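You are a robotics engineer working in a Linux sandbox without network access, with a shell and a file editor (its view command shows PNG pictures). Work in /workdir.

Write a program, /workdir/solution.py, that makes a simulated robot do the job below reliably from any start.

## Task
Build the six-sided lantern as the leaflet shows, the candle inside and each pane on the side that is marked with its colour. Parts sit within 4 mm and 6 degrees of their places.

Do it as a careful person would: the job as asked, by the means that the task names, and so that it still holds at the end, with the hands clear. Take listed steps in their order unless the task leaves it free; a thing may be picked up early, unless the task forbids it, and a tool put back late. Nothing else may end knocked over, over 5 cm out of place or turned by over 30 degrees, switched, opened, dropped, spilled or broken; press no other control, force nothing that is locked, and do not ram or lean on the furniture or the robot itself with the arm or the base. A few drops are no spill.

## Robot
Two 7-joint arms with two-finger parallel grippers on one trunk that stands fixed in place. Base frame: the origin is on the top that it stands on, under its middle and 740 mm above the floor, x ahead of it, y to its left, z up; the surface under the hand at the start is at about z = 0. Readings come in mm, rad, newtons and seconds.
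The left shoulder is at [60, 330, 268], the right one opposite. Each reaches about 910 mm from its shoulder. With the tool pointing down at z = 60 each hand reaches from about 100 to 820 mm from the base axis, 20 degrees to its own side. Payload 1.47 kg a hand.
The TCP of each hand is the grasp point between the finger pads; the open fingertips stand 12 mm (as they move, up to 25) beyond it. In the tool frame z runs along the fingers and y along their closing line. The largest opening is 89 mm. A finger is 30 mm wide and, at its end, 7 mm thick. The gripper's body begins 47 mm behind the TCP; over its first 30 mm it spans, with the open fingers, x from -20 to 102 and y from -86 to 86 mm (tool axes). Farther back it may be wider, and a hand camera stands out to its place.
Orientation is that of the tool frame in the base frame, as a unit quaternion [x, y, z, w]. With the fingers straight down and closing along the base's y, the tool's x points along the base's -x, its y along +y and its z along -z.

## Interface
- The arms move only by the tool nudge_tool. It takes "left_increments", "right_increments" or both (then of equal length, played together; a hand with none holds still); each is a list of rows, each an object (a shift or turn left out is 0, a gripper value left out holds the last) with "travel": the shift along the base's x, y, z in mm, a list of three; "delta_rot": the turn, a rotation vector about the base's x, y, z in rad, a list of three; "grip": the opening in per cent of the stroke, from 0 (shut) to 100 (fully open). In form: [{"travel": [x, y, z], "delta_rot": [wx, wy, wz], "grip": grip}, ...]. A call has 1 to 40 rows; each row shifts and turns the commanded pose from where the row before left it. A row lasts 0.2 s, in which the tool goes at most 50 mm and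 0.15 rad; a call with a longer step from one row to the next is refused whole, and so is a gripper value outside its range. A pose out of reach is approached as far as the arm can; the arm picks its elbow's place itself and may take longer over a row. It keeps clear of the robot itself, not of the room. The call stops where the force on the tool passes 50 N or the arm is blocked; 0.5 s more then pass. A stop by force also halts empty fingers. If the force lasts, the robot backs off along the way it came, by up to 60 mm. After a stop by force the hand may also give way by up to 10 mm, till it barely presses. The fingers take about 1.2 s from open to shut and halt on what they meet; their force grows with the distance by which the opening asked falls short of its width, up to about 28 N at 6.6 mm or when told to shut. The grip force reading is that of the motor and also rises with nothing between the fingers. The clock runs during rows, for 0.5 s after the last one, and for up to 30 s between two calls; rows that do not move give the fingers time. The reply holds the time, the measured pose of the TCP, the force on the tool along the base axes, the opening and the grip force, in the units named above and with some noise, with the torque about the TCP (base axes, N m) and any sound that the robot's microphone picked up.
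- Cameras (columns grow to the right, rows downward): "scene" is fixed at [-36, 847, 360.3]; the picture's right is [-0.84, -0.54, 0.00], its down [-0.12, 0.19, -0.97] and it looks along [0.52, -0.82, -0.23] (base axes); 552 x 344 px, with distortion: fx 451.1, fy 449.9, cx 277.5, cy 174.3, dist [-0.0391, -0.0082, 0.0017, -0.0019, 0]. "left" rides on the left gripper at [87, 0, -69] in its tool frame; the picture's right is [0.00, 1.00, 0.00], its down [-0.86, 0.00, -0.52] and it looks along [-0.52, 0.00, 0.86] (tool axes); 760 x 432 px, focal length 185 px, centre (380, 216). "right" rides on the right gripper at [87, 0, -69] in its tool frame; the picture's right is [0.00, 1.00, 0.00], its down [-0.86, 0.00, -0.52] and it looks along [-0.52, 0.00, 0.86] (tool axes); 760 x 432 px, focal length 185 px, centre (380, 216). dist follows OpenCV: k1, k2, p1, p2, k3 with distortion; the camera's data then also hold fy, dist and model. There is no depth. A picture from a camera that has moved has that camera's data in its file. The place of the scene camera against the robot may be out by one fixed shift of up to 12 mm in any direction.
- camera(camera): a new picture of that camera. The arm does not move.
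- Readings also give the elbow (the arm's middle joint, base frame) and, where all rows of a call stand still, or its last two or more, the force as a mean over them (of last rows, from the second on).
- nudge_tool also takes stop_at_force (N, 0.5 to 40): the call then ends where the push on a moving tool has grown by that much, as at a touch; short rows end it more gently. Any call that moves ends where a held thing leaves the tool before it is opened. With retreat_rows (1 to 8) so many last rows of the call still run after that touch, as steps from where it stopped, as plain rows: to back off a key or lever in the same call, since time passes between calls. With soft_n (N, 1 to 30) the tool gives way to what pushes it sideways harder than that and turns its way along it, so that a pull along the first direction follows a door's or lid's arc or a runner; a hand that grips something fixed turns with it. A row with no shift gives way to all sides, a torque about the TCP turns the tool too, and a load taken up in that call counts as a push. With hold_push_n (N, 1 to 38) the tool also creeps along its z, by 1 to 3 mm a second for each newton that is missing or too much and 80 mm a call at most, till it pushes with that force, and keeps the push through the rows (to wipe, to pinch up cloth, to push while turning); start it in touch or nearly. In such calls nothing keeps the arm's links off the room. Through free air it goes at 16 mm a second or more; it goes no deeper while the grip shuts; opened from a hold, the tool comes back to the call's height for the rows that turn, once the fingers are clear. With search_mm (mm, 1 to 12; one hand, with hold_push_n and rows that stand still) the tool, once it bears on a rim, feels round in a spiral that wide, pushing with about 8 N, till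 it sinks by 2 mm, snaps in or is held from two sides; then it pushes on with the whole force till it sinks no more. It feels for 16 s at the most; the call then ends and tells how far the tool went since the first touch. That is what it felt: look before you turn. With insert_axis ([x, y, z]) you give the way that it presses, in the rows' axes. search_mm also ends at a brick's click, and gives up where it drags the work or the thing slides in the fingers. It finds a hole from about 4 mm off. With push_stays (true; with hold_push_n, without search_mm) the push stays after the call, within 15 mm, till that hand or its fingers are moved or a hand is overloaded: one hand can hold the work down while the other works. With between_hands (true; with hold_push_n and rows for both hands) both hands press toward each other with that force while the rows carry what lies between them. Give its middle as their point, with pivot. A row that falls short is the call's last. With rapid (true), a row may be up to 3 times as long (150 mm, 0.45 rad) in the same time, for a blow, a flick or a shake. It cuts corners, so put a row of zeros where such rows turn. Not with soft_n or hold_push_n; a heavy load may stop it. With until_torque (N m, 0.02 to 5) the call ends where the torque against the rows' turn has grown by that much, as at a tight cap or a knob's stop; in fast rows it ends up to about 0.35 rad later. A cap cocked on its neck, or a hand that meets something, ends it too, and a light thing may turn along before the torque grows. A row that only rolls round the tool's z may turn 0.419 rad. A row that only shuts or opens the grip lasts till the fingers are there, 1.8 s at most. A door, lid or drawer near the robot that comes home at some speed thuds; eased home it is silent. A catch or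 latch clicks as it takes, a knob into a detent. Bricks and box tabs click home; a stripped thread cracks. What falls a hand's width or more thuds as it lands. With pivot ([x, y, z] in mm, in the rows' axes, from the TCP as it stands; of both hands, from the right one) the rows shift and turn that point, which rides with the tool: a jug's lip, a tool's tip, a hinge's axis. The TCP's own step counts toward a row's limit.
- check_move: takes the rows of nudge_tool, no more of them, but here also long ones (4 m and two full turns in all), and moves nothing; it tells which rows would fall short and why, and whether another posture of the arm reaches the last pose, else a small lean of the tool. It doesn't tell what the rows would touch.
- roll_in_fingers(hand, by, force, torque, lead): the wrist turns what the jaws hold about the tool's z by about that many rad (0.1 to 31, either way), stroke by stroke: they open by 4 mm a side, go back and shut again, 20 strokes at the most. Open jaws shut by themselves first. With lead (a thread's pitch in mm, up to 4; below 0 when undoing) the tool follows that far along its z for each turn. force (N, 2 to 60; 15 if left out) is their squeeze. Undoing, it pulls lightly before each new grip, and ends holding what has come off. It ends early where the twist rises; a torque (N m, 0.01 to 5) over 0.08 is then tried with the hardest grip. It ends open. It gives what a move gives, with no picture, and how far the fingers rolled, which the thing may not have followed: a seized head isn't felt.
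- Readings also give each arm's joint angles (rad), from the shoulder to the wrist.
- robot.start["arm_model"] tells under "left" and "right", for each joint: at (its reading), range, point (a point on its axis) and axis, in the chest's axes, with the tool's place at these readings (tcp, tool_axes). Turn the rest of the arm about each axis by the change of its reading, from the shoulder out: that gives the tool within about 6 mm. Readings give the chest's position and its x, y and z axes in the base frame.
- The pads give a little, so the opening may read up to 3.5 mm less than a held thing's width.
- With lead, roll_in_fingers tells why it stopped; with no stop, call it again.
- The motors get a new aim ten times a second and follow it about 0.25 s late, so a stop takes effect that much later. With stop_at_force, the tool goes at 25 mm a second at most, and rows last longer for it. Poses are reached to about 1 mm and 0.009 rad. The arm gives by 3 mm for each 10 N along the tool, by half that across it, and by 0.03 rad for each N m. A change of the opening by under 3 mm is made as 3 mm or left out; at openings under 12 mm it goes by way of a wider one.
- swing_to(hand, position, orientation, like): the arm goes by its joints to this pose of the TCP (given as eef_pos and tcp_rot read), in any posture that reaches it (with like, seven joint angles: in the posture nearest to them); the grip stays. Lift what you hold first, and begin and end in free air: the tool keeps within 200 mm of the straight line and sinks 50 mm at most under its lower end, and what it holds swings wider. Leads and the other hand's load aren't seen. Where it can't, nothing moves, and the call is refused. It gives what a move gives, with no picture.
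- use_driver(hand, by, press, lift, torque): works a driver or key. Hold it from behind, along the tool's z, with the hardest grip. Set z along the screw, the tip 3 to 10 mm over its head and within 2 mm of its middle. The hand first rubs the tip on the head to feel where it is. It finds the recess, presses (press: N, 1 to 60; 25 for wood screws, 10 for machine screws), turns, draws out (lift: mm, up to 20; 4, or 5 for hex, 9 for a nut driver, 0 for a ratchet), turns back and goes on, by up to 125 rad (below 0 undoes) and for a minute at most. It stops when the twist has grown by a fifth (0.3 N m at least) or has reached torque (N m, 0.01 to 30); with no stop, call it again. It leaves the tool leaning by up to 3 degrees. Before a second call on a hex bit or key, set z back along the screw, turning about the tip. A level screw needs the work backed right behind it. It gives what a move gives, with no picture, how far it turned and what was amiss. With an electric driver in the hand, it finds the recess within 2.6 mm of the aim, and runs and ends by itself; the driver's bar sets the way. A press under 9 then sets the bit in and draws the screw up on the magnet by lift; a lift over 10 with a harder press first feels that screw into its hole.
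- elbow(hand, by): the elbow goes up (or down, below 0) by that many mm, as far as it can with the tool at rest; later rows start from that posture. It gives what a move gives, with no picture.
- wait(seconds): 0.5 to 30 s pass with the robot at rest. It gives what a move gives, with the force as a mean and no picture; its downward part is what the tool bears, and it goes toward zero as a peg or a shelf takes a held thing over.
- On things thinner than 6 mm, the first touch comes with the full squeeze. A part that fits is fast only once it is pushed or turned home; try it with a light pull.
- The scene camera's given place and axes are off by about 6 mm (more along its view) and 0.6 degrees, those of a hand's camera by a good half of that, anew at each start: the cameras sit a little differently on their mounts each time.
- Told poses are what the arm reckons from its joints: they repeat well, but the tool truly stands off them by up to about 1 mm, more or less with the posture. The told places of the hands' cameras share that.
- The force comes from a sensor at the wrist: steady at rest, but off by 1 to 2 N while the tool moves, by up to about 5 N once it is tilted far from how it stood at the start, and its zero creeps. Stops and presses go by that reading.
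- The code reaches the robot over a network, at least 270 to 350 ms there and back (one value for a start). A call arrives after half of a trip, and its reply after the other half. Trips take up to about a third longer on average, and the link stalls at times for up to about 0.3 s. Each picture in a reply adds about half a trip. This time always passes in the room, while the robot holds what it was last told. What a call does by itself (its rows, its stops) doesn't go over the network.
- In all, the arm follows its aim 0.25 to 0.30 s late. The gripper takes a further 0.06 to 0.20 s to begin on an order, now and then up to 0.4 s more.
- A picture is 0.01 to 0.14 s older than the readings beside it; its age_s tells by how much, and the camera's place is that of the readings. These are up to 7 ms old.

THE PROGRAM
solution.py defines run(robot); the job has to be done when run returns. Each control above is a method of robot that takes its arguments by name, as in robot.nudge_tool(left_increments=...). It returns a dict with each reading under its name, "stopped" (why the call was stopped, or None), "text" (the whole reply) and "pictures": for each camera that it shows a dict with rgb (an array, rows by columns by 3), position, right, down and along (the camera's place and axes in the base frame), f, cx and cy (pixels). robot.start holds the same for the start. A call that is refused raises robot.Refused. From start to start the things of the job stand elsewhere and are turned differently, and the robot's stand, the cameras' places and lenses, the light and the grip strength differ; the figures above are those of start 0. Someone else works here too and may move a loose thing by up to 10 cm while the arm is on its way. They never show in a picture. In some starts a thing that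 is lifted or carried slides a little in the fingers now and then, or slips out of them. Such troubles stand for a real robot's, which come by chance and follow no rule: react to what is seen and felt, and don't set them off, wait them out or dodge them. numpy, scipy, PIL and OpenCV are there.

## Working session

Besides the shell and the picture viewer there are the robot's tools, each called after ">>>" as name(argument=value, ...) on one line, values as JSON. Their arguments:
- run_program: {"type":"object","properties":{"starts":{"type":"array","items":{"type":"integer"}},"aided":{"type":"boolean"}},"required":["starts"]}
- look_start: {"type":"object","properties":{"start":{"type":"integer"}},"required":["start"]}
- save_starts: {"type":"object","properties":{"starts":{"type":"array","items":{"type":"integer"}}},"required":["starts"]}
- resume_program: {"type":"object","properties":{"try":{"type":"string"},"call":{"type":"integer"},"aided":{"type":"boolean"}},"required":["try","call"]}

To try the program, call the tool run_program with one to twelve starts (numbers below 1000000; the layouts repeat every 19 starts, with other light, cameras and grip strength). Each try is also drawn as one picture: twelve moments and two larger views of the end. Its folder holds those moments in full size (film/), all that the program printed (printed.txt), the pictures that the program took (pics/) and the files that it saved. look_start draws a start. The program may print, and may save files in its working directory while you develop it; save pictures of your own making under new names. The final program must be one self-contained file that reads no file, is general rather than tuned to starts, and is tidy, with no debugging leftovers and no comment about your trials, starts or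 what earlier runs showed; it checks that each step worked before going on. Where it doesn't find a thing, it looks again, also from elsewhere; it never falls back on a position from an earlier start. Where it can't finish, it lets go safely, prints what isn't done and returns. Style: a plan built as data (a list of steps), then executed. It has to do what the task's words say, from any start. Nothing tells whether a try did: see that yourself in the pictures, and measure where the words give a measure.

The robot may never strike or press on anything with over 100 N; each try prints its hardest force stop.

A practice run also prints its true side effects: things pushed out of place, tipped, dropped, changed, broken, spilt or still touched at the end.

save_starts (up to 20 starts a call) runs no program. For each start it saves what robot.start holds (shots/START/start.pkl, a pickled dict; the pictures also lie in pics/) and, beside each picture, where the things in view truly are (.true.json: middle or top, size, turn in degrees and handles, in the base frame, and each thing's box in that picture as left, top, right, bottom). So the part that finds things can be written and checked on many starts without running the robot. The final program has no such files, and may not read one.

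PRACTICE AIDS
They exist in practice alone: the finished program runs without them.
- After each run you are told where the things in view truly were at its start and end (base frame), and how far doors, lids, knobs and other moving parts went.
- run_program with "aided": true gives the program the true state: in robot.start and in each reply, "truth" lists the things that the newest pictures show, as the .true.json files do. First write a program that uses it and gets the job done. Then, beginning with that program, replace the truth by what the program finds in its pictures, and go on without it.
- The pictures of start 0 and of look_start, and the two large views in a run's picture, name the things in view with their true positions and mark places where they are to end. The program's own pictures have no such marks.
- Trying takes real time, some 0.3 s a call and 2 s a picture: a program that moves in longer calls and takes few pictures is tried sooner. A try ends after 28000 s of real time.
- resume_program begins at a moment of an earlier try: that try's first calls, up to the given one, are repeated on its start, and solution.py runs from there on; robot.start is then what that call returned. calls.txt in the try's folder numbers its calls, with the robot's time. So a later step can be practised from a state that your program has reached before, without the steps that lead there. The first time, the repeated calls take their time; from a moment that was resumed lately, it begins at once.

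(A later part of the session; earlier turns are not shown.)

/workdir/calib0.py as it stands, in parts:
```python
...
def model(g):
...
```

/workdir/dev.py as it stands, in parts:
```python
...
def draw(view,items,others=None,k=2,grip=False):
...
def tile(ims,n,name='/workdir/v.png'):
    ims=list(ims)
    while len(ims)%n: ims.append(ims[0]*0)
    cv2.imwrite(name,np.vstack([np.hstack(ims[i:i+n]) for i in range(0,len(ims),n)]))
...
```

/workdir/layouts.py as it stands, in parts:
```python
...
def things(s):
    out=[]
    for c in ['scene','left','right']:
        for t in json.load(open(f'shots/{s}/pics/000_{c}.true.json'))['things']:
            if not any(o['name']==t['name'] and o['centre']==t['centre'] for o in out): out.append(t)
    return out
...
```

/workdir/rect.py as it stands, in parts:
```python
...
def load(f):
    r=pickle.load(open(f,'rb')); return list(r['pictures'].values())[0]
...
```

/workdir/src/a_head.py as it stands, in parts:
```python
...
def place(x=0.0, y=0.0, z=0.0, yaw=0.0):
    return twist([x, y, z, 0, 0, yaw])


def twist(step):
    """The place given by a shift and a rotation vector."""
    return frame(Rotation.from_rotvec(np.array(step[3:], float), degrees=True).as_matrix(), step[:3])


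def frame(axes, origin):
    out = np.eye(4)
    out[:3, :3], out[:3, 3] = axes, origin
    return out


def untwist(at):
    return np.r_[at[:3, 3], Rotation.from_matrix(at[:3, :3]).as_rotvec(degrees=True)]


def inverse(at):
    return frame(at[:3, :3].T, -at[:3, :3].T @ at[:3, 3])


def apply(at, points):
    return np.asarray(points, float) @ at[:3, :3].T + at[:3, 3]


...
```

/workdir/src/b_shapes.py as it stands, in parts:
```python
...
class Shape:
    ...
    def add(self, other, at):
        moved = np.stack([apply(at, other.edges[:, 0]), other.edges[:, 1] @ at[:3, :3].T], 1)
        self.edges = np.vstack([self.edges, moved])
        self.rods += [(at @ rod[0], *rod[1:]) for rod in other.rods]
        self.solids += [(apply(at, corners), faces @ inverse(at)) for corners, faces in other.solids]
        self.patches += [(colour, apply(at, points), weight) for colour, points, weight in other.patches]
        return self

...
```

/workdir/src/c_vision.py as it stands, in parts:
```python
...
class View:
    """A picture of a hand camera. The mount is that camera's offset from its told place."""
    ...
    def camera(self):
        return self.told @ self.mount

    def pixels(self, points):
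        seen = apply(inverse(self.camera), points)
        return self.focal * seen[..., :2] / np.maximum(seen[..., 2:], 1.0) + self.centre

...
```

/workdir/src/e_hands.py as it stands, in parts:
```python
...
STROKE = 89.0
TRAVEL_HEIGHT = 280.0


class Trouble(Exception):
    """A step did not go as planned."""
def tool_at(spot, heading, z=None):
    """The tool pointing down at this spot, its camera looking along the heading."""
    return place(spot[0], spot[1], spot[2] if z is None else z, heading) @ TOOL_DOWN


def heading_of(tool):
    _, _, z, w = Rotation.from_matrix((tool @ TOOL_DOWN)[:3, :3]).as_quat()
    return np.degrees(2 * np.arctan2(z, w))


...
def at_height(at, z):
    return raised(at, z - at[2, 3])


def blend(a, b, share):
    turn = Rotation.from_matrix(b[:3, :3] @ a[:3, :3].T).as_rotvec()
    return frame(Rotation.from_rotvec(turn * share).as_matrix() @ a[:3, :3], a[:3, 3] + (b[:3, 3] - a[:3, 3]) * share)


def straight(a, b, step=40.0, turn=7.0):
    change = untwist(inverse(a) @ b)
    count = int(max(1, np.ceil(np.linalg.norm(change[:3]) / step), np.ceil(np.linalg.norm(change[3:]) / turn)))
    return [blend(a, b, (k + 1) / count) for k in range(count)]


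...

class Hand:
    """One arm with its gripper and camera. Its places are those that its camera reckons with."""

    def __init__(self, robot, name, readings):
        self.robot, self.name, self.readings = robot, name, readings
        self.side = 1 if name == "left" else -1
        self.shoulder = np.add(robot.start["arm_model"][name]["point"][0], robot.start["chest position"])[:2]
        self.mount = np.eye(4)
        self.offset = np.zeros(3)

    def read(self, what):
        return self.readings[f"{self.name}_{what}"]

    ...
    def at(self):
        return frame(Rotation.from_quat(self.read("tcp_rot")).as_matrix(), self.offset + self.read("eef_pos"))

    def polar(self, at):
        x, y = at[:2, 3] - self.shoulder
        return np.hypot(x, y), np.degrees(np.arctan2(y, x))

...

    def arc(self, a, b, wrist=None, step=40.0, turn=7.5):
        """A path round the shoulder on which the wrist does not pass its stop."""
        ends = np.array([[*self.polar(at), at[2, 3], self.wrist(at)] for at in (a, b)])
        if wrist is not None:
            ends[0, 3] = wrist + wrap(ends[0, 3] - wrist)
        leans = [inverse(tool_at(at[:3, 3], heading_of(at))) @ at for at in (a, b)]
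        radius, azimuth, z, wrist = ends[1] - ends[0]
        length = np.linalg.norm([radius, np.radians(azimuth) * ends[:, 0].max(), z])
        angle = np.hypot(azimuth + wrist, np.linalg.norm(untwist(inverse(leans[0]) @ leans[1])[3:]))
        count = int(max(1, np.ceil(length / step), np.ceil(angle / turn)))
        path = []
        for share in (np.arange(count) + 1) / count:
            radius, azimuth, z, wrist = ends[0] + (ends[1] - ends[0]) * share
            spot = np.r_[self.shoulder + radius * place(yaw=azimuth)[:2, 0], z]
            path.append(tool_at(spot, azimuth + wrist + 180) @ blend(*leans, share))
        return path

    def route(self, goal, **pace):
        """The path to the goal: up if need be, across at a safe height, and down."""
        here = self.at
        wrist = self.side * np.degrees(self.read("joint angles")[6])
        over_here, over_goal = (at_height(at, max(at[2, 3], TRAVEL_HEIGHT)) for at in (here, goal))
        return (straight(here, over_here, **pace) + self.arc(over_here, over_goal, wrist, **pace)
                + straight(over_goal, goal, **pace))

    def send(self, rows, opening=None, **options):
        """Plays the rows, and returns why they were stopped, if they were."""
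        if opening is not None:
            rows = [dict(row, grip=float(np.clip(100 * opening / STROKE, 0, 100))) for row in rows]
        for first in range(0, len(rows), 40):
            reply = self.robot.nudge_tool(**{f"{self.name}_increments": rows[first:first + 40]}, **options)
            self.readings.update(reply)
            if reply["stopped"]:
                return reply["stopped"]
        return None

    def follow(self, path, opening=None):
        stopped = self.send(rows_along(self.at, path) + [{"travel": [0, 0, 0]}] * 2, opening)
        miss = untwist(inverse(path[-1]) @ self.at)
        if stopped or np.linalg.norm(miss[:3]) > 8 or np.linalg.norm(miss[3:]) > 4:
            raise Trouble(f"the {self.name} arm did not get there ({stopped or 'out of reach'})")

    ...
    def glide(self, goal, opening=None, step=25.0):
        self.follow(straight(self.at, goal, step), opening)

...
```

>>> run_program(starts=[8], aided=true)

```text
start 8: the program crashed; ended at 43 s after 14 calls; force stops 0; side effects: none; picture: runs/008_start8/film.png
truly, at the start (base frame, mm): lantern plinth middle [350.0, 128.0, 11.0], turned 157.0 degrees; lantern post middle [218.0, 467.0, 70.0], turned -105.0 degrees; lantern post middle [204.0, 414.0, 70.0], turned -105.0 degrees; lantern post middle [190.0, 361.0, 70.0], turned -105.0 degrees; lantern post middle [276.0, 452.0, 70.0], turned -105.0 degrees; lantern post middle [262.0, 399.0, 70.0], turned -105.0 degrees; lantern post middle [248.0, 345.0, 70.0], turned -105.0 degrees; orange pane middle [255.0, -46.0, 62.0], turned -92.0 degrees; green pane middle [310.0, -48.0, 62.0], turned -92.0 degrees; blue pane middle [252.0, -130.0, 62.0], turned -92.0 degrees; orange pane middle [362.0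, -134.0, 62.0], turned -92.0 degrees; green pane middle [361.0, -49.0, 62.0], turned -92.0 degrees; blue pane middle [307.0, -132.0, 62.0], turned -92.0 degrees; flameless votive middle [178.0, 163.0, 34.0], turned -93.0 degrees; lantern roof middle [428.0, 441.0, 51.0], turned -54.0 degrees; leaflet middle [579.0, 100.0, 133.0], turned -90.0 degrees
truly, at the end (base frame, mm): lantern plinth middle [350.0, 128.0, 11.0], turned 157.0 degrees; lantern post middle [218.0, 467.0, 70.0], turned -105.0 degrees; lantern post middle [204.0, 414.0, 70.0], turned -105.0 degrees; lantern post middle [190.0, 361.0, 70.0], turned -105.0 degrees; lantern post middle [276.0, 452.0, 70.0], turned -105.0 degrees; lantern post middle [262.0, 399.0, 70.0], turned -105.0 degrees; lantern post middle [248.0, 345.0, 70.0], turned -105.0 degrees; orange pane middle [255.0, -46.0, 62.0], turned -92.0 degrees; green pane middle [310.0, -48.0, 62.0], turned -92.0 degrees; blue pane middle [252.0, -130.0, 62.0], turned -92.0 degrees; orange pane middle [362.0, -134.0, 62.0], turned -92.0 degrees; green pane middle [361.0, -49.0, 62.0], turned -92.0 degrees; blue pane middle [307.0, -132.0, 62.0], turned -92.0 degrees; flameless votive middle [178.0, 163.0, 34.0], turned -93.0 degrees; lantern roof middle [428.0, 441.0, 51.0], turned -54.0 degrees; post holder middle [233.0, 406.0, 11.0], turned -105.0 degrees
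calib right [-1.15  2.19  4.05  0.2  -0.22 -0.1 ] 351.12 129.72 0.00 yaw 156.48 0.9421296296296297
   [14] stopped stopped in row 18 (right hand): the arm was blocked; the commanded pose is now the measure
Traceback (most recent call last):
  File "solution.py", line 549, in run
    park(o); vs=[]
    ~~~~^^^
  File "solution.py", line 519, in park
    if gap(h.at,PARK[h.name])>10: h.travel(PARK[h.name],20)
                                  ~~~~~~~~^^^^^^^^^^^^^^^^^
  File "solution.py", line 459, in travel
    self.follow(self.route(goal), opening)
    ~~~~~~~~~~~^^^^^^^^^^^^^^^^^^^^^^^^^^^
  File "solution.py", line 456, in follow
    raise Trouble(f"the {self.name} arm did not get there ({stopped or 'out of reach'})")
<run_path>.Trouble: the right arm did not get there (stopped in row 18 (right hand): the arm was blocked; the commanded pose is now the measured one)
```

```bash
cd /workdir && cat runs/008_start8/calls.txt; python - <<'E'
import pickle,glob
for f in sorted(glob.glob('runs/008_start8/p*.pkl')):
    r=pickle.load(open(f,'rb')); h=r['hand']; print(f,h,r['read'][h+'_eef_pos'],r['read'][h+'_joint angles'],r['read'][h+'_elbow'])
st=pickle.load(open('shots/8/start.pkl','rb'))
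print(st['arm_model']); print(st['right_joint angles'],st['right_eef_pos'])
E
```

```text
1 6.5 s nudge_tool
2 6.9 s camera
3 13.7 s nudge_tool
4 14.1 s camera
5 17.9 s nudge_tool
6 24.0 s nudge_tool
7 24.5 s camera
8 26.6 s nudge_tool
9 27.1 s camera
10 31.5 s nudge_tool
11 31.9 s camera
12 36.3 s nudge_tool
13 36.8 s camera
14 42.3 s nudge_tool
runs/008_start8/p002.pkl left [450.2, 330.0, 330.0] [-0.499, -0.337, 0.417, 2.056, 0.136, 1.395, -0.127] [24.9, 287.1, 559.9]
runs/008_start8/p004.pkl right [450.0, -200.1, 330.4] [0.143, -0.237, 0.157, 1.995, 0.037, 1.377, 0.288] [41.1, -324.2, 565.0]
runs/008_start8/p007.pkl right [377.7, 114.8, 260.2] [0.518, 0.271, 0.503, 1.644, -0.143, 1.262, -1.7] [154.0, -246.8, 537.8]
runs/008_start8/p009.pkl right [376.5, 115.5, 169.5] [0.518, 0.346, 0.489, 1.812, -0.185, 1.031, -1.669] [172.2, -238.0, 528.1]
runs/008_start8/p011.pkl right [332.2, 101.7, 169.6] [0.702, 0.204, 0.326, 1.974, -0.08, 0.977, 0.051] [132.0, -247.1, 544.9]
runs/008_start8/p013.pkl right [327.6, 146.9, 169.7] [0.92, 0.316, 0.157, 1.812, -0.056, 1.025, 1.84] [138.0, -214.1, 531.0]
{'left': {'at': [-1.42419, -0.25674, -0.01414, 2.17957, -0.00349, 1.21929, 1.70396], 'range': [[-3.05433, 3.05433], [-2.02458, 2.05949], [-3.05433, 3.05433], [-0.05236, 3.15905], [-3.05433, 3.05433], [-1.65806, 3.10669], [-3.05433, 3.05433]], 'point': [[60.0, 330.0, 0.0], [60.0, 330.0, 0.0], [49.1, 256.4, 283.4], [55.8, 306.7, 296.8], [102.1, 651.8, 251.4], [102.1, 651.8, 251.4], [112.3, 727.1, 154.4]], 'axis': [[0.0, 0.0, -1.0], [-0.9893, 0.1461, 0.0], [0.0371, 0.2513, -0.9672], [-0.9912, 0.1325, -0.0036], [-0.1256, -0.9303, 0.3447], [-0.991, 0.1337, -0.0004], [-0.0003, 0.0005, 1.0]], 'slides': [False, False, False, False, False, False, False], 'tcp': [112.3, 727.0, 4.6], 'tool_axes':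 [[-1.0, 0.001, -0.0003], [0.001, 1.0, -0.0005], [0.0003, -0.0005, -1.0]]}, 'right': {'at': [0.41469, 0.06859, 0.21468, 1.90049, -0.01553, 1.17426, -2.50647], 'range': [[-3.05433, 3.05433], [-2.02458, 2.05949], [-3.05433, 3.05433], [-0.05236, 3.15905], [-3.05433, 3.05433], [-1.65806, 3.10669], [-3.05433, 3.05433]], 'point': [[60.0, -330.0, 0.0], [60.0, -330.0, 0.0], [78.4, -321.9, 292.3], [120.7, -291.1, 288.8], [399.9, -86.9, 228.0], [399.9, -86.9, 228.0], [461.0, -41.8, 131.0]], 'axis': [[0.0, 0.0, 1.0], [-0.4029, 0.9153, 0.0], [0.0628, 0.0276, 0.9976], [-0.5882, 0.8086, 0.0146], [0.7426, 0.5472, -0.3863], [-0.5931, 0.8051, 0.0003], [-0.0002, 0.0002, -1.0]], 'slides': [False, False, False, False, False, False, False], 'tcp': [461.0, -41.7, -18.8], 'tool_axes': [[-1.0, 0.0003, 0.0002], [0.0003, 1.0, 0.0002], [-0.0002, 0.0002, -1.0]]}}
[0.415, 0.068, 0.215, 1.901, -0.016, 1.175, -2.506] [461.1, -41.9, 249.2]
```

View /workdir/runs/008_start8/film.png

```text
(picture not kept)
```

```bash
cd /workdir && cp solution.py proto_full.py && cat > solution.py <<'E'
import pickle
def run(robot):
    print(robot.start['text'][:1500])
    r=robot.camera(camera='right'); pickle.dump(r['pictures'],open('a.pkl','wb'))
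    r=robot.camera(camera='left'); pickle.dump(r['pictures'],open('b.pkl','wb'))
E
```

```text
(no output)
```

>>> resume_program(try="runs/008_start8", call=14)

```text
start 8: the program ran to its end; ended at 44 s after 2 calls; force stops 0; side effects: none; picture: runs/009_start8/film.png
truly, at the start (base frame, mm): lantern plinth middle [350.0, 128.0, 11.0], turned 157.0 degrees; lantern post middle [218.0, 467.0, 70.0], turned -105.0 degrees; lantern post middle [204.0, 414.0, 70.0], turned -105.0 degrees; lantern post middle [190.0, 361.0, 70.0], turned -105.0 degrees; lantern post middle [276.0, 452.0, 70.0], turned -105.0 degrees; lantern post middle [262.0, 399.0, 70.0], turned -105.0 degrees; lantern post middle [248.0, 345.0, 70.0], turned -105.0 degrees; orange pane middle [255.0, -46.0, 62.0], turned -92.0 degrees; green pane middle [310.0, -48.0, 62.0], turned -92.0 degrees; blue pane middle [252.0, -130.0, 62.0], turned -92.0 degrees; orange pane middle [362.0, -134.0, 62.0], turned -92.0 degrees; green pane middle [361.0, -49.0, 62.0], turned -92.0 degrees; blue pane middle [307.0, -132.0, 62.0], turned -92.0 degrees; flameless votive middle [178.0, 163.0, 34.0], turned -93.0 degrees; lantern roof middle [428.0, 441.0, 51.0], turned -54.0 degrees; leaflet middle [579.0, 100.0, 133.0], turned -90.0 degrees
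truly, at the end (base frame, mm): lantern plinth middle [350.0, 128.0, 11.0], turned 157.0 degrees; lantern post middle [218.0, 467.0, 70.0], turned -105.0 degrees; lantern post middle [204.0, 414.0, 70.0], turned -105.0 degrees; lantern post middle [190.0, 361.0, 70.0], turned -105.0 degrees; lantern post middle [276.0, 452.0, 70.0], turned -105.0 degrees; lantern post middle [262.0, 399.0, 70.0], turned -105.0 degrees; lantern post middle [248.0, 345.0, 70.0], turned -105.0 degrees; orange pane middle [255.0, -46.0, 62.0], turned -92.0 degrees; green pane middle [310.0, -48.0, 62.0], turned -92.0 degrees; blue pane middle [252.0, -130.0, 62.0], turned -92.0 degrees; orange pane middle [362.0, -134.0, 62.0], turned -92.0 degrees; green pane middle [361.0, -49.0, 62.0], turned -92.0 degrees; blue pane middle [307.0, -132.0, 62.0], turned -92.0 degrees; flameless votive middle [178.0, 163.0, 34.0], turned -93.0 degrees; lantern roof middle [428.0, 441.0, 51.0], turned -54.0 degrees; post holder middle [233.0, 406.0, 11.0], turned -105.0 degrees
time_s: 42.3
left_eef_pos: [379.0, 449.9, 330.2]
left_tcp_rot: [0.985, 0.174, -0.001, -0.002]
left_ft_force: [0.3, -0.3, -0.2]
left_moment: [0.05, 0.04, 0.01]
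left_opening: 19.6
left_gripper_force: 0.2
left_joint angles: [-0.665, -0.483, 0.236, 2.19, 0.108, 1.424, -0.12]
left_elbow: [-4.1, 264.0, 550.9]
right_eef_pos: [424.0, -255.4, 318.8]
right_tcp_rot: [0.997, -0.071, 0.0, -0.002]
right_ft_force: [0.0, -0.3, 0.2]
right_moment: [0.04, 0.0, 0.0]
right_opening: 20.0
right_gripper_force: 0.0
right_joint angles: [0.426, -0.374, -0.187, 2.143, -0.066, 1.363, 0.407]
right_elbow: [10.1, -363.0, 560.1]
right joints allow a turn about the tool's z of: [2.793, -4.538]
the right forearm leant on something, up to 40 N
chest position: [0.1, 0.0, 267.8]
chest axes: [[1.0, 0.0, 0.0], [0.0, 1.0, 0.0], [0.0, 0.0, 1.0]]
hardest press of base, trunk or arm so far: 39 N
stops so far: 1
stopped in row 18 (right hand): the arm was blocked; the commanded pose is now the measured one
```

```bash
cd /workdir && python - <<'E'
exec(open('dev.py').read())
a=pickle.load(open('runs/009_start8/a.pkl','rb'))['right']; b=pickle.load(open('runs/009_start8/b.pkl','rb'))['left']
va=View(a,np.eye(4),20); vb=View(b,np.eye(4),20)
ims=[]
for v in (va,vb):
    m=draw(v,[],k=2)
    for y in (-400,-450,-500,-550):
        for x in range(0,800,20):
            q=v.pixels(np.array([x,y,0.]))*2; cv2.circle(m,tuple(q.astype(int).tolist()),2,(0,0,255) if y%100 else (255,0,0),-1)
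    ims.append(m)
tile(ims,1)
E
```

```text
(no output)
```

View /workdir/v.png

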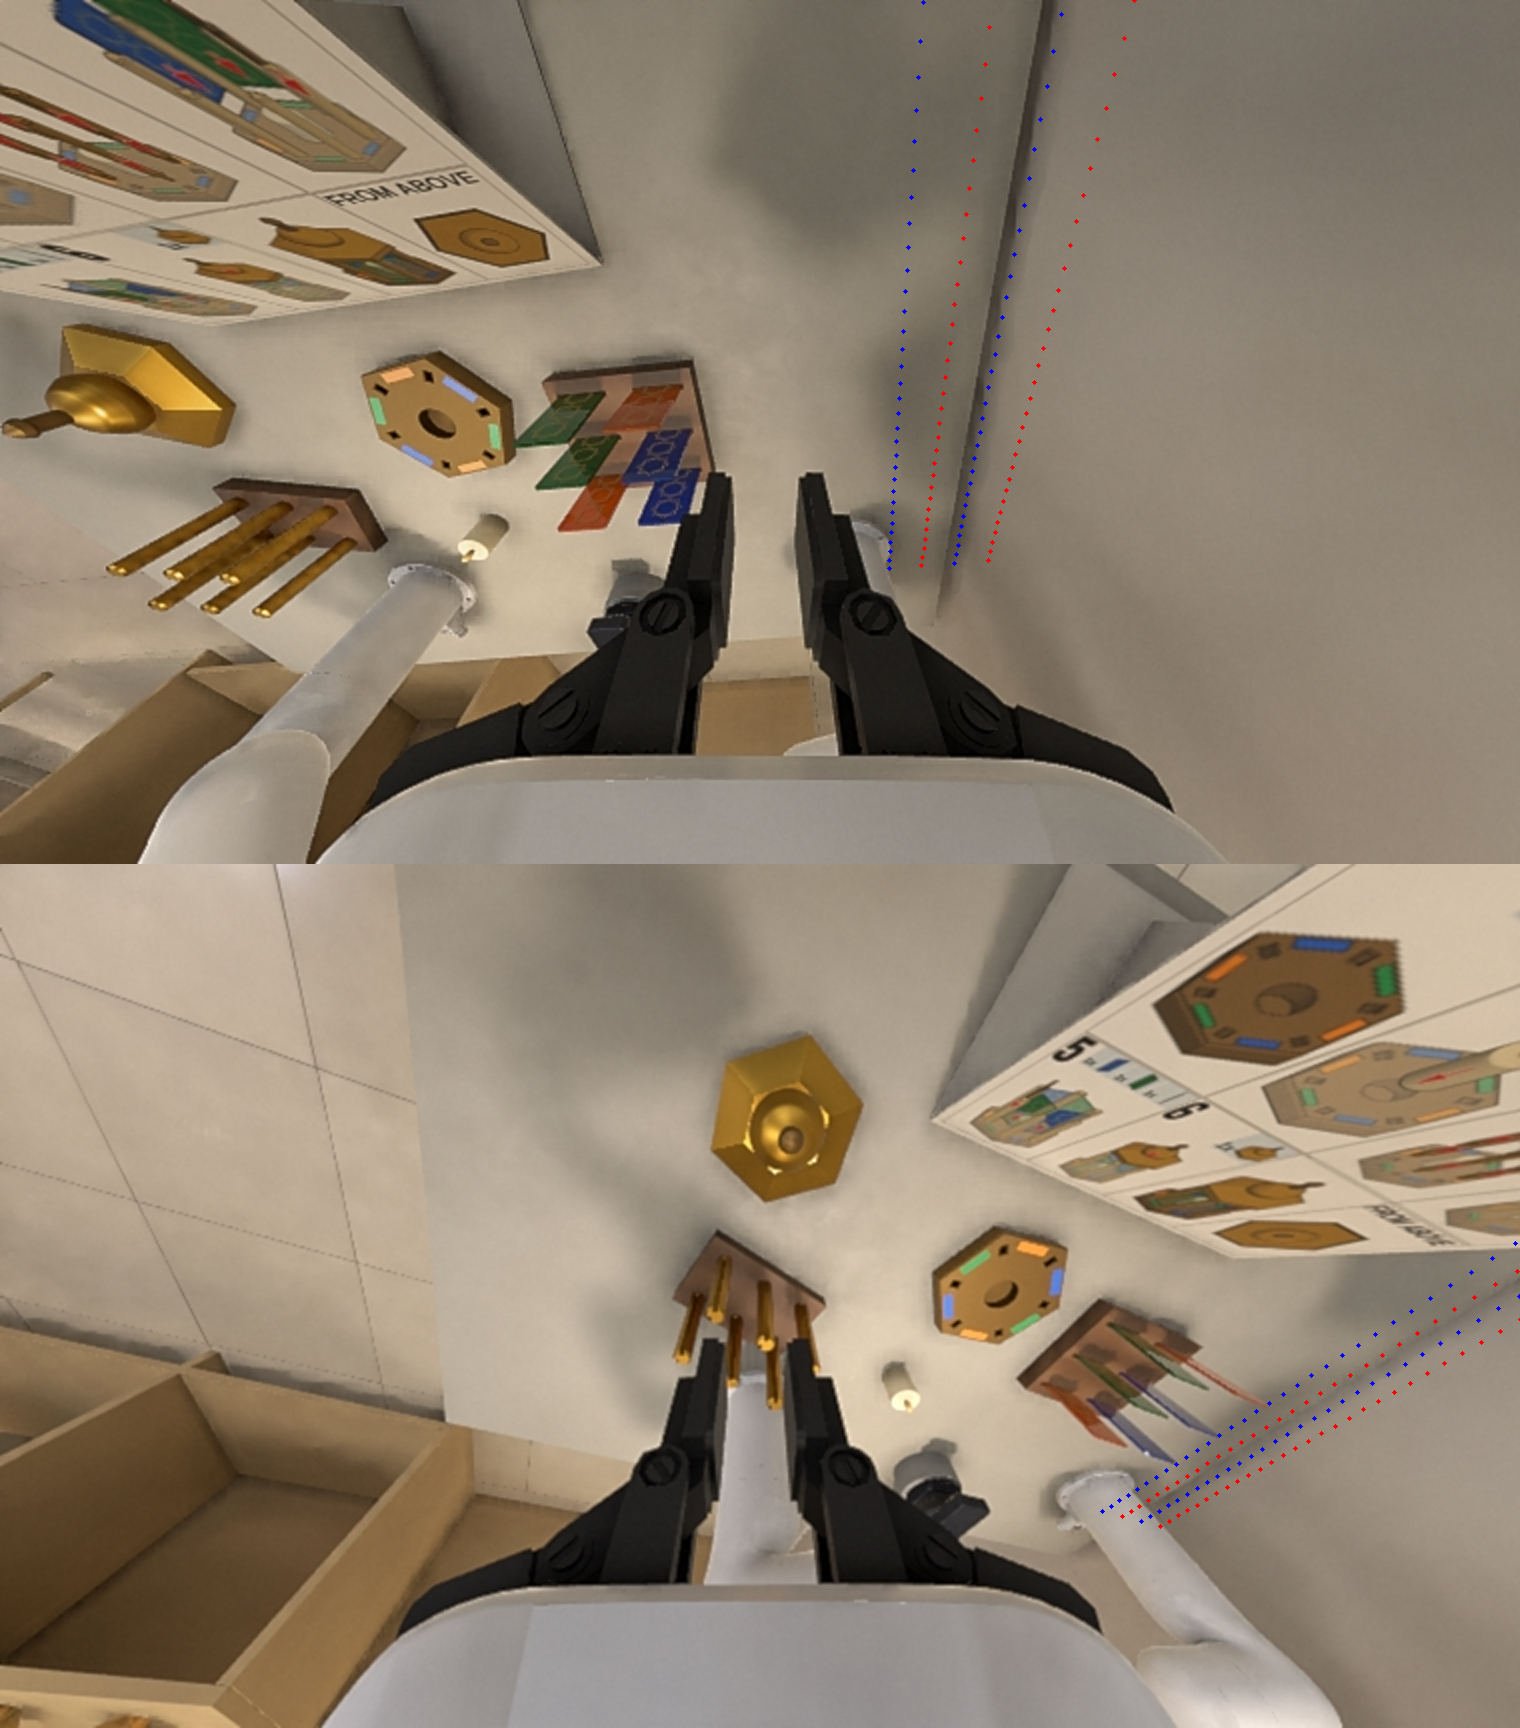

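```bash
cd /workdir && cat > t3.py <<'E'
exec(open('dev.py').read())
st=pickle.load(open('shots/8/start.pkl','rb'))
class Rb: start=st
def make(name):
    m=st['arm_model'][name]; P=np.array(m['point'])+st['chest position']; A=np.array(m['axis']); A/=np.linalg.norm(A,axis=1,keepdims=True)
    tool=frame(Rotation.from_matrix(np.array(m['tool_axes']).T).as_matrix(),np.add(m['tcp'],st['chest position']))
    def fk(q):
        T=np.eye(4); pts=[];ax=[]
        for p,a,d in zip(P,A,q-np.array(m['at'])):
            pts.append(apply(T,p)); ax.append(T[:3,:3]@a)
            R=Rotation.from_rotvec(a*d).as_matrix(); T=T@frame(R,p-R@p)
        return T@tool,np.array(pts),np.array(ax)
    return fk
def sim(fk,q,path,k=0,q0=None):
    q=np.array(q,float)
    for g in path:
        for _ in range(6):
            T,p,a=fk(q); J=np.vstack([np.cross(a,T[:3,3]-p).T/1000,a.T])
            e=np.r_[(g[:3,3]-T[:3,3])/1000,Rotation.from_matrix(g[:3,:3]@T[:3,:3].T).as_rotvec()]
            q+=np.linalg.pinv(J)@e*(0.4 if _<3 else 1)
    return q
R=[pickle.load(open(f,'rb')) for f in sorted(glob.glob('runs/008_start8/p*.pkl'))]
rd=dict(st)
for r in R:
    n=r['hand']; h=Hand(Rb,n,rd); fk=make(n)
    goal=Hand(Rb,n,r['read']).at
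    path=h.route(goal) if goal[2,3]>200 else h.arc(h.at,goal)
    q=sim(fk,rd[n+'_joint angles'],path)
    print(n,q,'\n     ',np.array(r['read'][n+'_joint angles']),fk(q)[1][3],r['read'][n+'_elbow'],fk(np.array(r['read'][n+'_joint angles']))[0][:3,3]-goal[:3,3])
    rd.update({k:v for k,v in r['read'].items() if k.startswith(n)})
h=Hand(Rb,'right',rd); print(sim(fk,rd['right_joint angles'],h.route(tool_at([424,-255.4,318.8],172))))
T,p,a=fk(np.array([0.426, -0.374, -0.187, 2.143, -0.066, 1.363, 0.407])); print(p,a)
E
python t3.py
```

```text
left [-0.53 -0.34  0.44  2.06  0.15  1.39 -0.14] 
      [-0.5  -0.34  0.42  2.06  0.14  1.4  -0.13] [ 24.97 283.47 559.78] [24.9, 287.1, 559.9] [-0.14  0.3   0.09]
right [ 0.15 -0.24  0.15  2.    0.03  1.38  0.29] 
      [ 0.14 -0.24  0.16  2.    0.04  1.38  0.29] [  40.3  -324.99  564.76] [41.1, -324.2, 565.0] [ 0.1   0.05 -0.64]
right [ 0.52  0.27  0.49  1.65 -0.14  1.26 -1.7 ] 
      [ 0.52  0.27  0.5   1.64 -0.14  1.26 -1.7 ] [ 153.49 -247.27  538.06] [154.0, -246.8, 537.8] [-0.24  0.48 -0.26]
right [ 0.52  0.34  0.49  1.81 -0.18  1.03 -1.67] 
      [ 0.52  0.35  0.49  1.81 -0.18  1.03 -1.67] [ 171.51 -237.71  527.94] [172.2, -238.0, 528.1] [0.75 0.13 0.07]
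right [ 0.71  0.2   0.31  1.97 -0.08  0.98  0.05] 
      [ 0.7   0.2   0.33  1.97 -0.08  0.98  0.05] [ 131.46 -246.92  544.58] [132.0, -247.1, 544.9] [-0.11  0.09  0.11]
right [ 0.93  0.32  0.15  1.81 -0.05  1.03  1.84] 
      [ 0.92  0.32  0.16  1.81 -0.06  1.02  1.84] [ 138.05 -213.05  530.19] [138.0, -214.1, 531.0] [-0.77 -0.17 -0.79]
[ 0.52 -0.38 -0.26  2.14 -0.1   1.37  0.43]
[[  60.1  -330.    267.8 ]
 [  60.1  -330.    267.8 ]
 [ -37.36 -374.22  540.55]
 [  10.35 -363.3   559.38]
 [ 350.55 -276.29  565.88]
 [ 350.55 -276.29  565.88]
 [ 424.14 -255.94  469.2 ]] [[ 0.    0.    1.  ]
 [-0.41  0.91  0.  ]
 [-0.33 -0.15  0.93]
 [-0.25  0.97  0.07]
 [ 0.94  0.26 -0.2 ]
 [-0.26  0.97  0.  ]
 [ 0.    0.   -1.  ]]
```

```bash
cd /workdir && python - <<'E'
s=open('src/e_hands.py').read()
a=s.index("class Hand:"); b=s.index("    def read(self, what):")
s=s[:a]+'''class Arm:
    """The links of one arm. Like the robot, it follows a path with the least turning of its joints."""

    def __init__(self, model, chest):
        self.zero, self.limits = np.array(model["at"]), np.array(model["range"])
        self.points = np.add(model["point"], chest)
        self.axes = model["axis"] / np.linalg.norm(model["axis"], axis=1, keepdims=True)
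        self.tool = frame(Rotation.from_matrix(np.transpose(model["tool_axes"])).as_matrix(), np.add(model["tcp"], chest))

    def links(self, joints):
        """The tool's place, and a point on each joint's axis with that axis."""
        moved, points, axes = np.eye(4), [], []
        for point, axis, change in zip(self.points, self.axes, joints - self.zero):
            points.append(apply(moved, point))
            axes.append(moved[:3, :3] @ axis)
            turn = cv2.Rodrigues(axis * change)[0]
            moved = moved @ frame(turn, point - turn @ point)
        return moved @ self.tool, np.array(points), np.array(axes)

    def solve(self, joints, goal):
        """The posture near this one that reaches the goal, or None."""
        for _ in range(30):
            tool, points, axes = self.links(joints)
            miss = np.r_[(goal[:3, 3] - tool[:3, 3]) / 1000, cv2.Rodrigues(goal[:3, :3] @ tool[:3, :3].T)[0].ravel()]
            if np.linalg.norm(miss) < 0.001:
                free = (joints > self.limits[:, 0] + 0.3) & (joints < self.limits[:, 1] - 0.3)
                return joints if free.all() and joints[3] > 0.7 else None
            step = np.linalg.pinv(np.vstack([np.cross(axes, tool[:3, 3] - points).T / 1000, axes.T])) @ miss
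            joints = joints + step / max(1, abs(step).max() / 0.2)
        return None

    def elbow_span(self, joints, path):
        """How far the elbow's housing stands out sideways past the shoulder on this path; inf if out of reach."""
        outward, span = np.sign(self.points[0, 1]), -np.inf
        for goal in path:
            joints = self.solve(joints, goal)
            if joints is None:
                return np.inf
            _, points, axes = self.links(joints)
            hub = points[3] - 115 * axes[3]
            span = max(span, outward * points[2, 1] + 60, outward * hub[1] + 45 * np.hypot(axes[3, 0], axes[3, 2]))
        return span - abs(self.points[0, 1])


class Hand:
    """One arm with its gripper and camera. Its places are those that its camera reckons with."""

    def __init__(self, robot, name, readings):
        self.robot, self.name, self.readings = robot, name, readings
        self.side = 1 if name == "left" else -1
        self.arm = Arm(robot.start["arm_model"][name], robot.start["chest position"])
        self.shoulder = self.arm.points[0, :2]
        self.mount = np.eye(4)
        self.offset = np.zeros(3)

'''+s[b:]
a=s.index("    def arc("); b=s.index("    def send(")
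s=s[:a]+'''    def arc(self, a, b, step=40.0, turn=7.5):
        """A path round the shoulder on which the wrist does not pass its stop."""
        ends = np.array([[*self.polar(at), at[2, 3], self.wrist(at)] for at in (a, b)])
        leans = [inverse(tool_at(at[:3, 3], heading_of(at))) @ at for at in (a, b)]
        radius, azimuth, z, wrist = ends[1] - ends[0]
        length = np.linalg.norm([radius, np.radians(azimuth) * ends[:, 0].max(), z])
        angle = np.hypot(azimuth + wrist, np.linalg.norm(untwist(inverse(leans[0]) @ leans[1])[3:]))
        count = int(max(1, np.ceil(length / step), np.ceil(angle / turn)))
        path = []
        for share in (np.arange(count) + 1) / count:
            radius, azimuth, z, wrist = ends[0] + (ends[1] - ends[0]) * share
            spot = np.r_[self.shoulder + radius * place(yaw=azimuth)[:2, 0], z]
            path.append(tool_at(spot, azimuth + wrist + 180) @ blend(*leans, share))
        return path

    def route(self, a, b, **pace):
        """The path between two places: up if need be, across at a safe height, and down."""
        over_a, over_b = (at_height(at, max(at[2, 3], TRAVEL_HEIGHT)) for at in (a, b))
        return straight(a, over_a, **pace) + self.arc(over_a, over_b, **pace) + straight(over_b, b, **pace)

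    def posture(self, path):
        """Joint angles at the path's beginning from which the arm can follow it with its elbow tucked in, or None."""
        azimuth, wrist = np.radians([self.polar(path[0])[1], self.wrist(path[0])])
        for swivel in (0, 0.4, -0.4, 0.8, -0.8, 1.2, -1.2, 1.6, -1.6):
            seed = np.array([-self.side * azimuth + swivel, 0, -swivel, 1.9, 0, 1.25, self.side * wrist])
            joints = self.arm.solve(seed, path[0])
            if joints is not None and self.arm.elbow_span(joints, path) < ELBOW_ROOM:
                return joints
        return None

    def swing(self, goal, joints):
        """Brings the empty hand up, and over to a high place in that posture."""
        if self.at[2, 3] < TRAVEL_HEIGHT - 10:
            self.glide(at_height(self.at, TRAVEL_HEIGHT), step=40)
        try:
            reply = self.robot.swing_to(hand=self.name, position=goal[:3, 3].tolist(), like=joints.tolist(),
                                        orientation=Rotation.from_matrix(goal[:3, :3]).as_quat().tolist())
        except self.robot.Refused as refusal:
            raise Trouble(f"the {self.name} arm cannot swing there ({refusal})")
        self.readings.update(reply)
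        if reply["stopped"]:
            raise Trouble(f"the {self.name} arm did not get there ({reply['stopped']})")

'''+s[b:]
s=s.replace("self.follow(self.route(goal), opening)","self.follow(self.route(self.at, goal), opening)")
s=s.replace("TRAVEL_HEIGHT = 280.0\n","TRAVEL_HEIGHT = 280.0\nELBOW_ROOM = 125.0          # the room beside the robot is unknown, so the elbows stay this close\n")
open('src/e_hands.py','w').write(s)
E
cat > t4.py <<'E'
exec(open('dev.py').read())
import time
from layouts import things
for s in range(19):
    st=pickle.load(open(f'shots/{s}/start.pkl','rb'))
    class Rb: start=st
    H={n:Hand(Rb,n,dict(st)) for n in('left','right')}
    T=things(s); pl=[t for t in T if t['name']=='lantern plinth'][0]
    out=[]
    for n,h in H.items():
        q=np.array(st[n+'_joint angles']); p=h.arm.links(q)
        out.append((round(h.arm.elbow_span(q,[h.at])) if h.arm.solve(q,h.at) is not None else None,h.at[:3,3].round().tolist(),round(p[2][3][1],1),q[[0,2,6]].round(1).tolist(),round(h.wrist(h.at))))
    h=H['right']; t0=time.time(); sw=[]
    for t in T:
        if t['name'].endswith('pane'):
            a=tool_at([*t['centre'][:2],103],t['yaw']); a=min((a,a@twist([0,0,0,0,0,180])),key=lambda a:abs(h.wrist(a)))
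            b=tool_at([*pl['centre'][:2],117],200)
            q=h.posture(h.route(at_height(a,280),a,step=100,turn=30)+h.route(a,b,step=100,turn=30))
            sw.append(None if q is None else round(q[2],1).item())
    print(s,out[1],sw,round(time.time()-t0,2))
E
python t4.py
```

```text
0 (158, [376.0, -109.0, 339.0], np.float64(0.8), [0.8, -0.2, -2.5], 145) [-0.0, -0.0, 0.4, -0.0, -0.0, 0.4] 0.1
1 (142, [381.0, -91.0, 348.0], np.float64(0.8), [0.8, -0.1, -2.5], 143) [0.5, 0.3, 0.3, 0.4, 0.4, 0.3] 0.22
2 (56, [389.0, 44.0, 345.0], np.float64(0.7), [0.8, 0.1, -2.3], 131) [0.7, 0.4, 0.6, 0.6, -0.0, 0.6] 0.27
3 (285, [383.0, -260.0, 352.0], np.float64(0.7), [1.3, -0.7, -2.4], 168) [0.3, 0.3, None, 0.0, 0.4, 0.3] 0.17
4 (195, [436.0, -155.0, 286.0], np.float64(0.8), [1.5, -0.9, -2.5], 155) [None, 0.5, None, -2.5, 0.6, None] 0.2
5 (63, [390.0, 34.0, 328.0], np.float64(0.7), [0.8, 0.1, -2.3], 132) [0.0, 0.0, 0.6, 0.0, 0.0, 0.4] 0.12
6 (282, [394.0, -242.0, 278.0], np.float64(0.7), [1.3, -0.8, -2.4], 165) [None, 0.6, None, 0.6, 0.3, None] 0.2
7 (-73, [216.0, -579.0, 264.0], np.float64(0.3), [-1.5, 0.4, 1.9], -122) [None, 0.3, -0.0, -0.0, 0.3, -0.0] 0.12
8 (81, [461.0, -42.0, 249.0], np.float64(0.8), [0.4, 0.2, -2.5], 144) [0.6, 0.4, 0.5, 0.3, 0.0, 0.6] 0.2
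9 (232, [349.0, -178.0, 346.0], np.float64(0.7), [1.1, -0.4, -2.4], 152) [0.5, 0.3, 0.5, 0.4, 0.4, 0.3] 0.21
10 (249, [413.0, -208.0, 315.0], np.float64(0.7), [1.4, -0.8, -2.4], 161) [None, 0.5, None, 0.3, 0.3, None] 0.22
11 (305, [366.0, -282.0, 322.0], np.float64(0.7), [1.2, -0.7, -2.4], 171) [None, 0.5, None, 0.6, 0.3, 0.5] 0.24
12 (260, [409.0, -216.0, 290.0], np.float64(0.7), [1.4, -0.8, -2.4], 162) [None, 0.5, None, 0.3, 0.3, 0.3] 0.21
13 (243, [418.0, -200.0, 309.0], np.float64(0.7), [1.4, -0.8, -2.4], 160) [0.6, 0.4, 0.6, 0.3, 0.4, 0.3] 0.21
14 (239, [344.0, -187.0, 352.0], np.float64(0.7), [1.1, -0.4, -2.4], 153) [None, 0.3, None, 0.3, 0.3, 0.3] 0.2
15 (299, [374.0, -272.0, 315.0], np.float64(0.7), [1.2, -0.7, -2.4], 169) [None, None, None, None, 0.5, None] 0.18
16 (192, [367.0, -136.0, 347.0], np.float64(0.8), [1.0, -0.4, -2.4], 148) [None, None, None, None, None, None] 0.19
17 (197, [438.0, -151.0, 299.0], np.float64(0.8), [1.5, -0.9, -2.4], 155) [0.3, 0.4, 0.3, 0.4, 0.0, 0.3] 0.16
18 (257, [399.0, -234.0, 280.0], np.float64(0.8), [1.2, -0.7, -2.5], 164) [0.4, 0.4, 0.3, 0.4, 0.4, 0.4] 0.18
```

```bash
cd /workdir && python - <<'E'
exec(open('dev.py').read())
ims=[]
for s in (2,5,8,0,1,16,17,4,7):
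    st=pickle.load(open(f'shots/{s}/start.pkl','rb'))
    v=View(st['pictures']['right'],np.eye(4),89)
    m=draw(v,[],k=1)
    for y in (-400,-450,-500,-600):
        for x in range(0,800,20):
            q=v.pixels(np.array([x,y,0.])); cv2.circle(m,tuple(q.astype(int).tolist()),1,(0,0,255) if y%100 else (255,0,0),-1)
    cv2.putText(m,str(s),(5,25),0,.8,(0,255,255),2)
    ims.append(m[:340,200:])
tile(ims,3)
E
```

```text
(no output)
```

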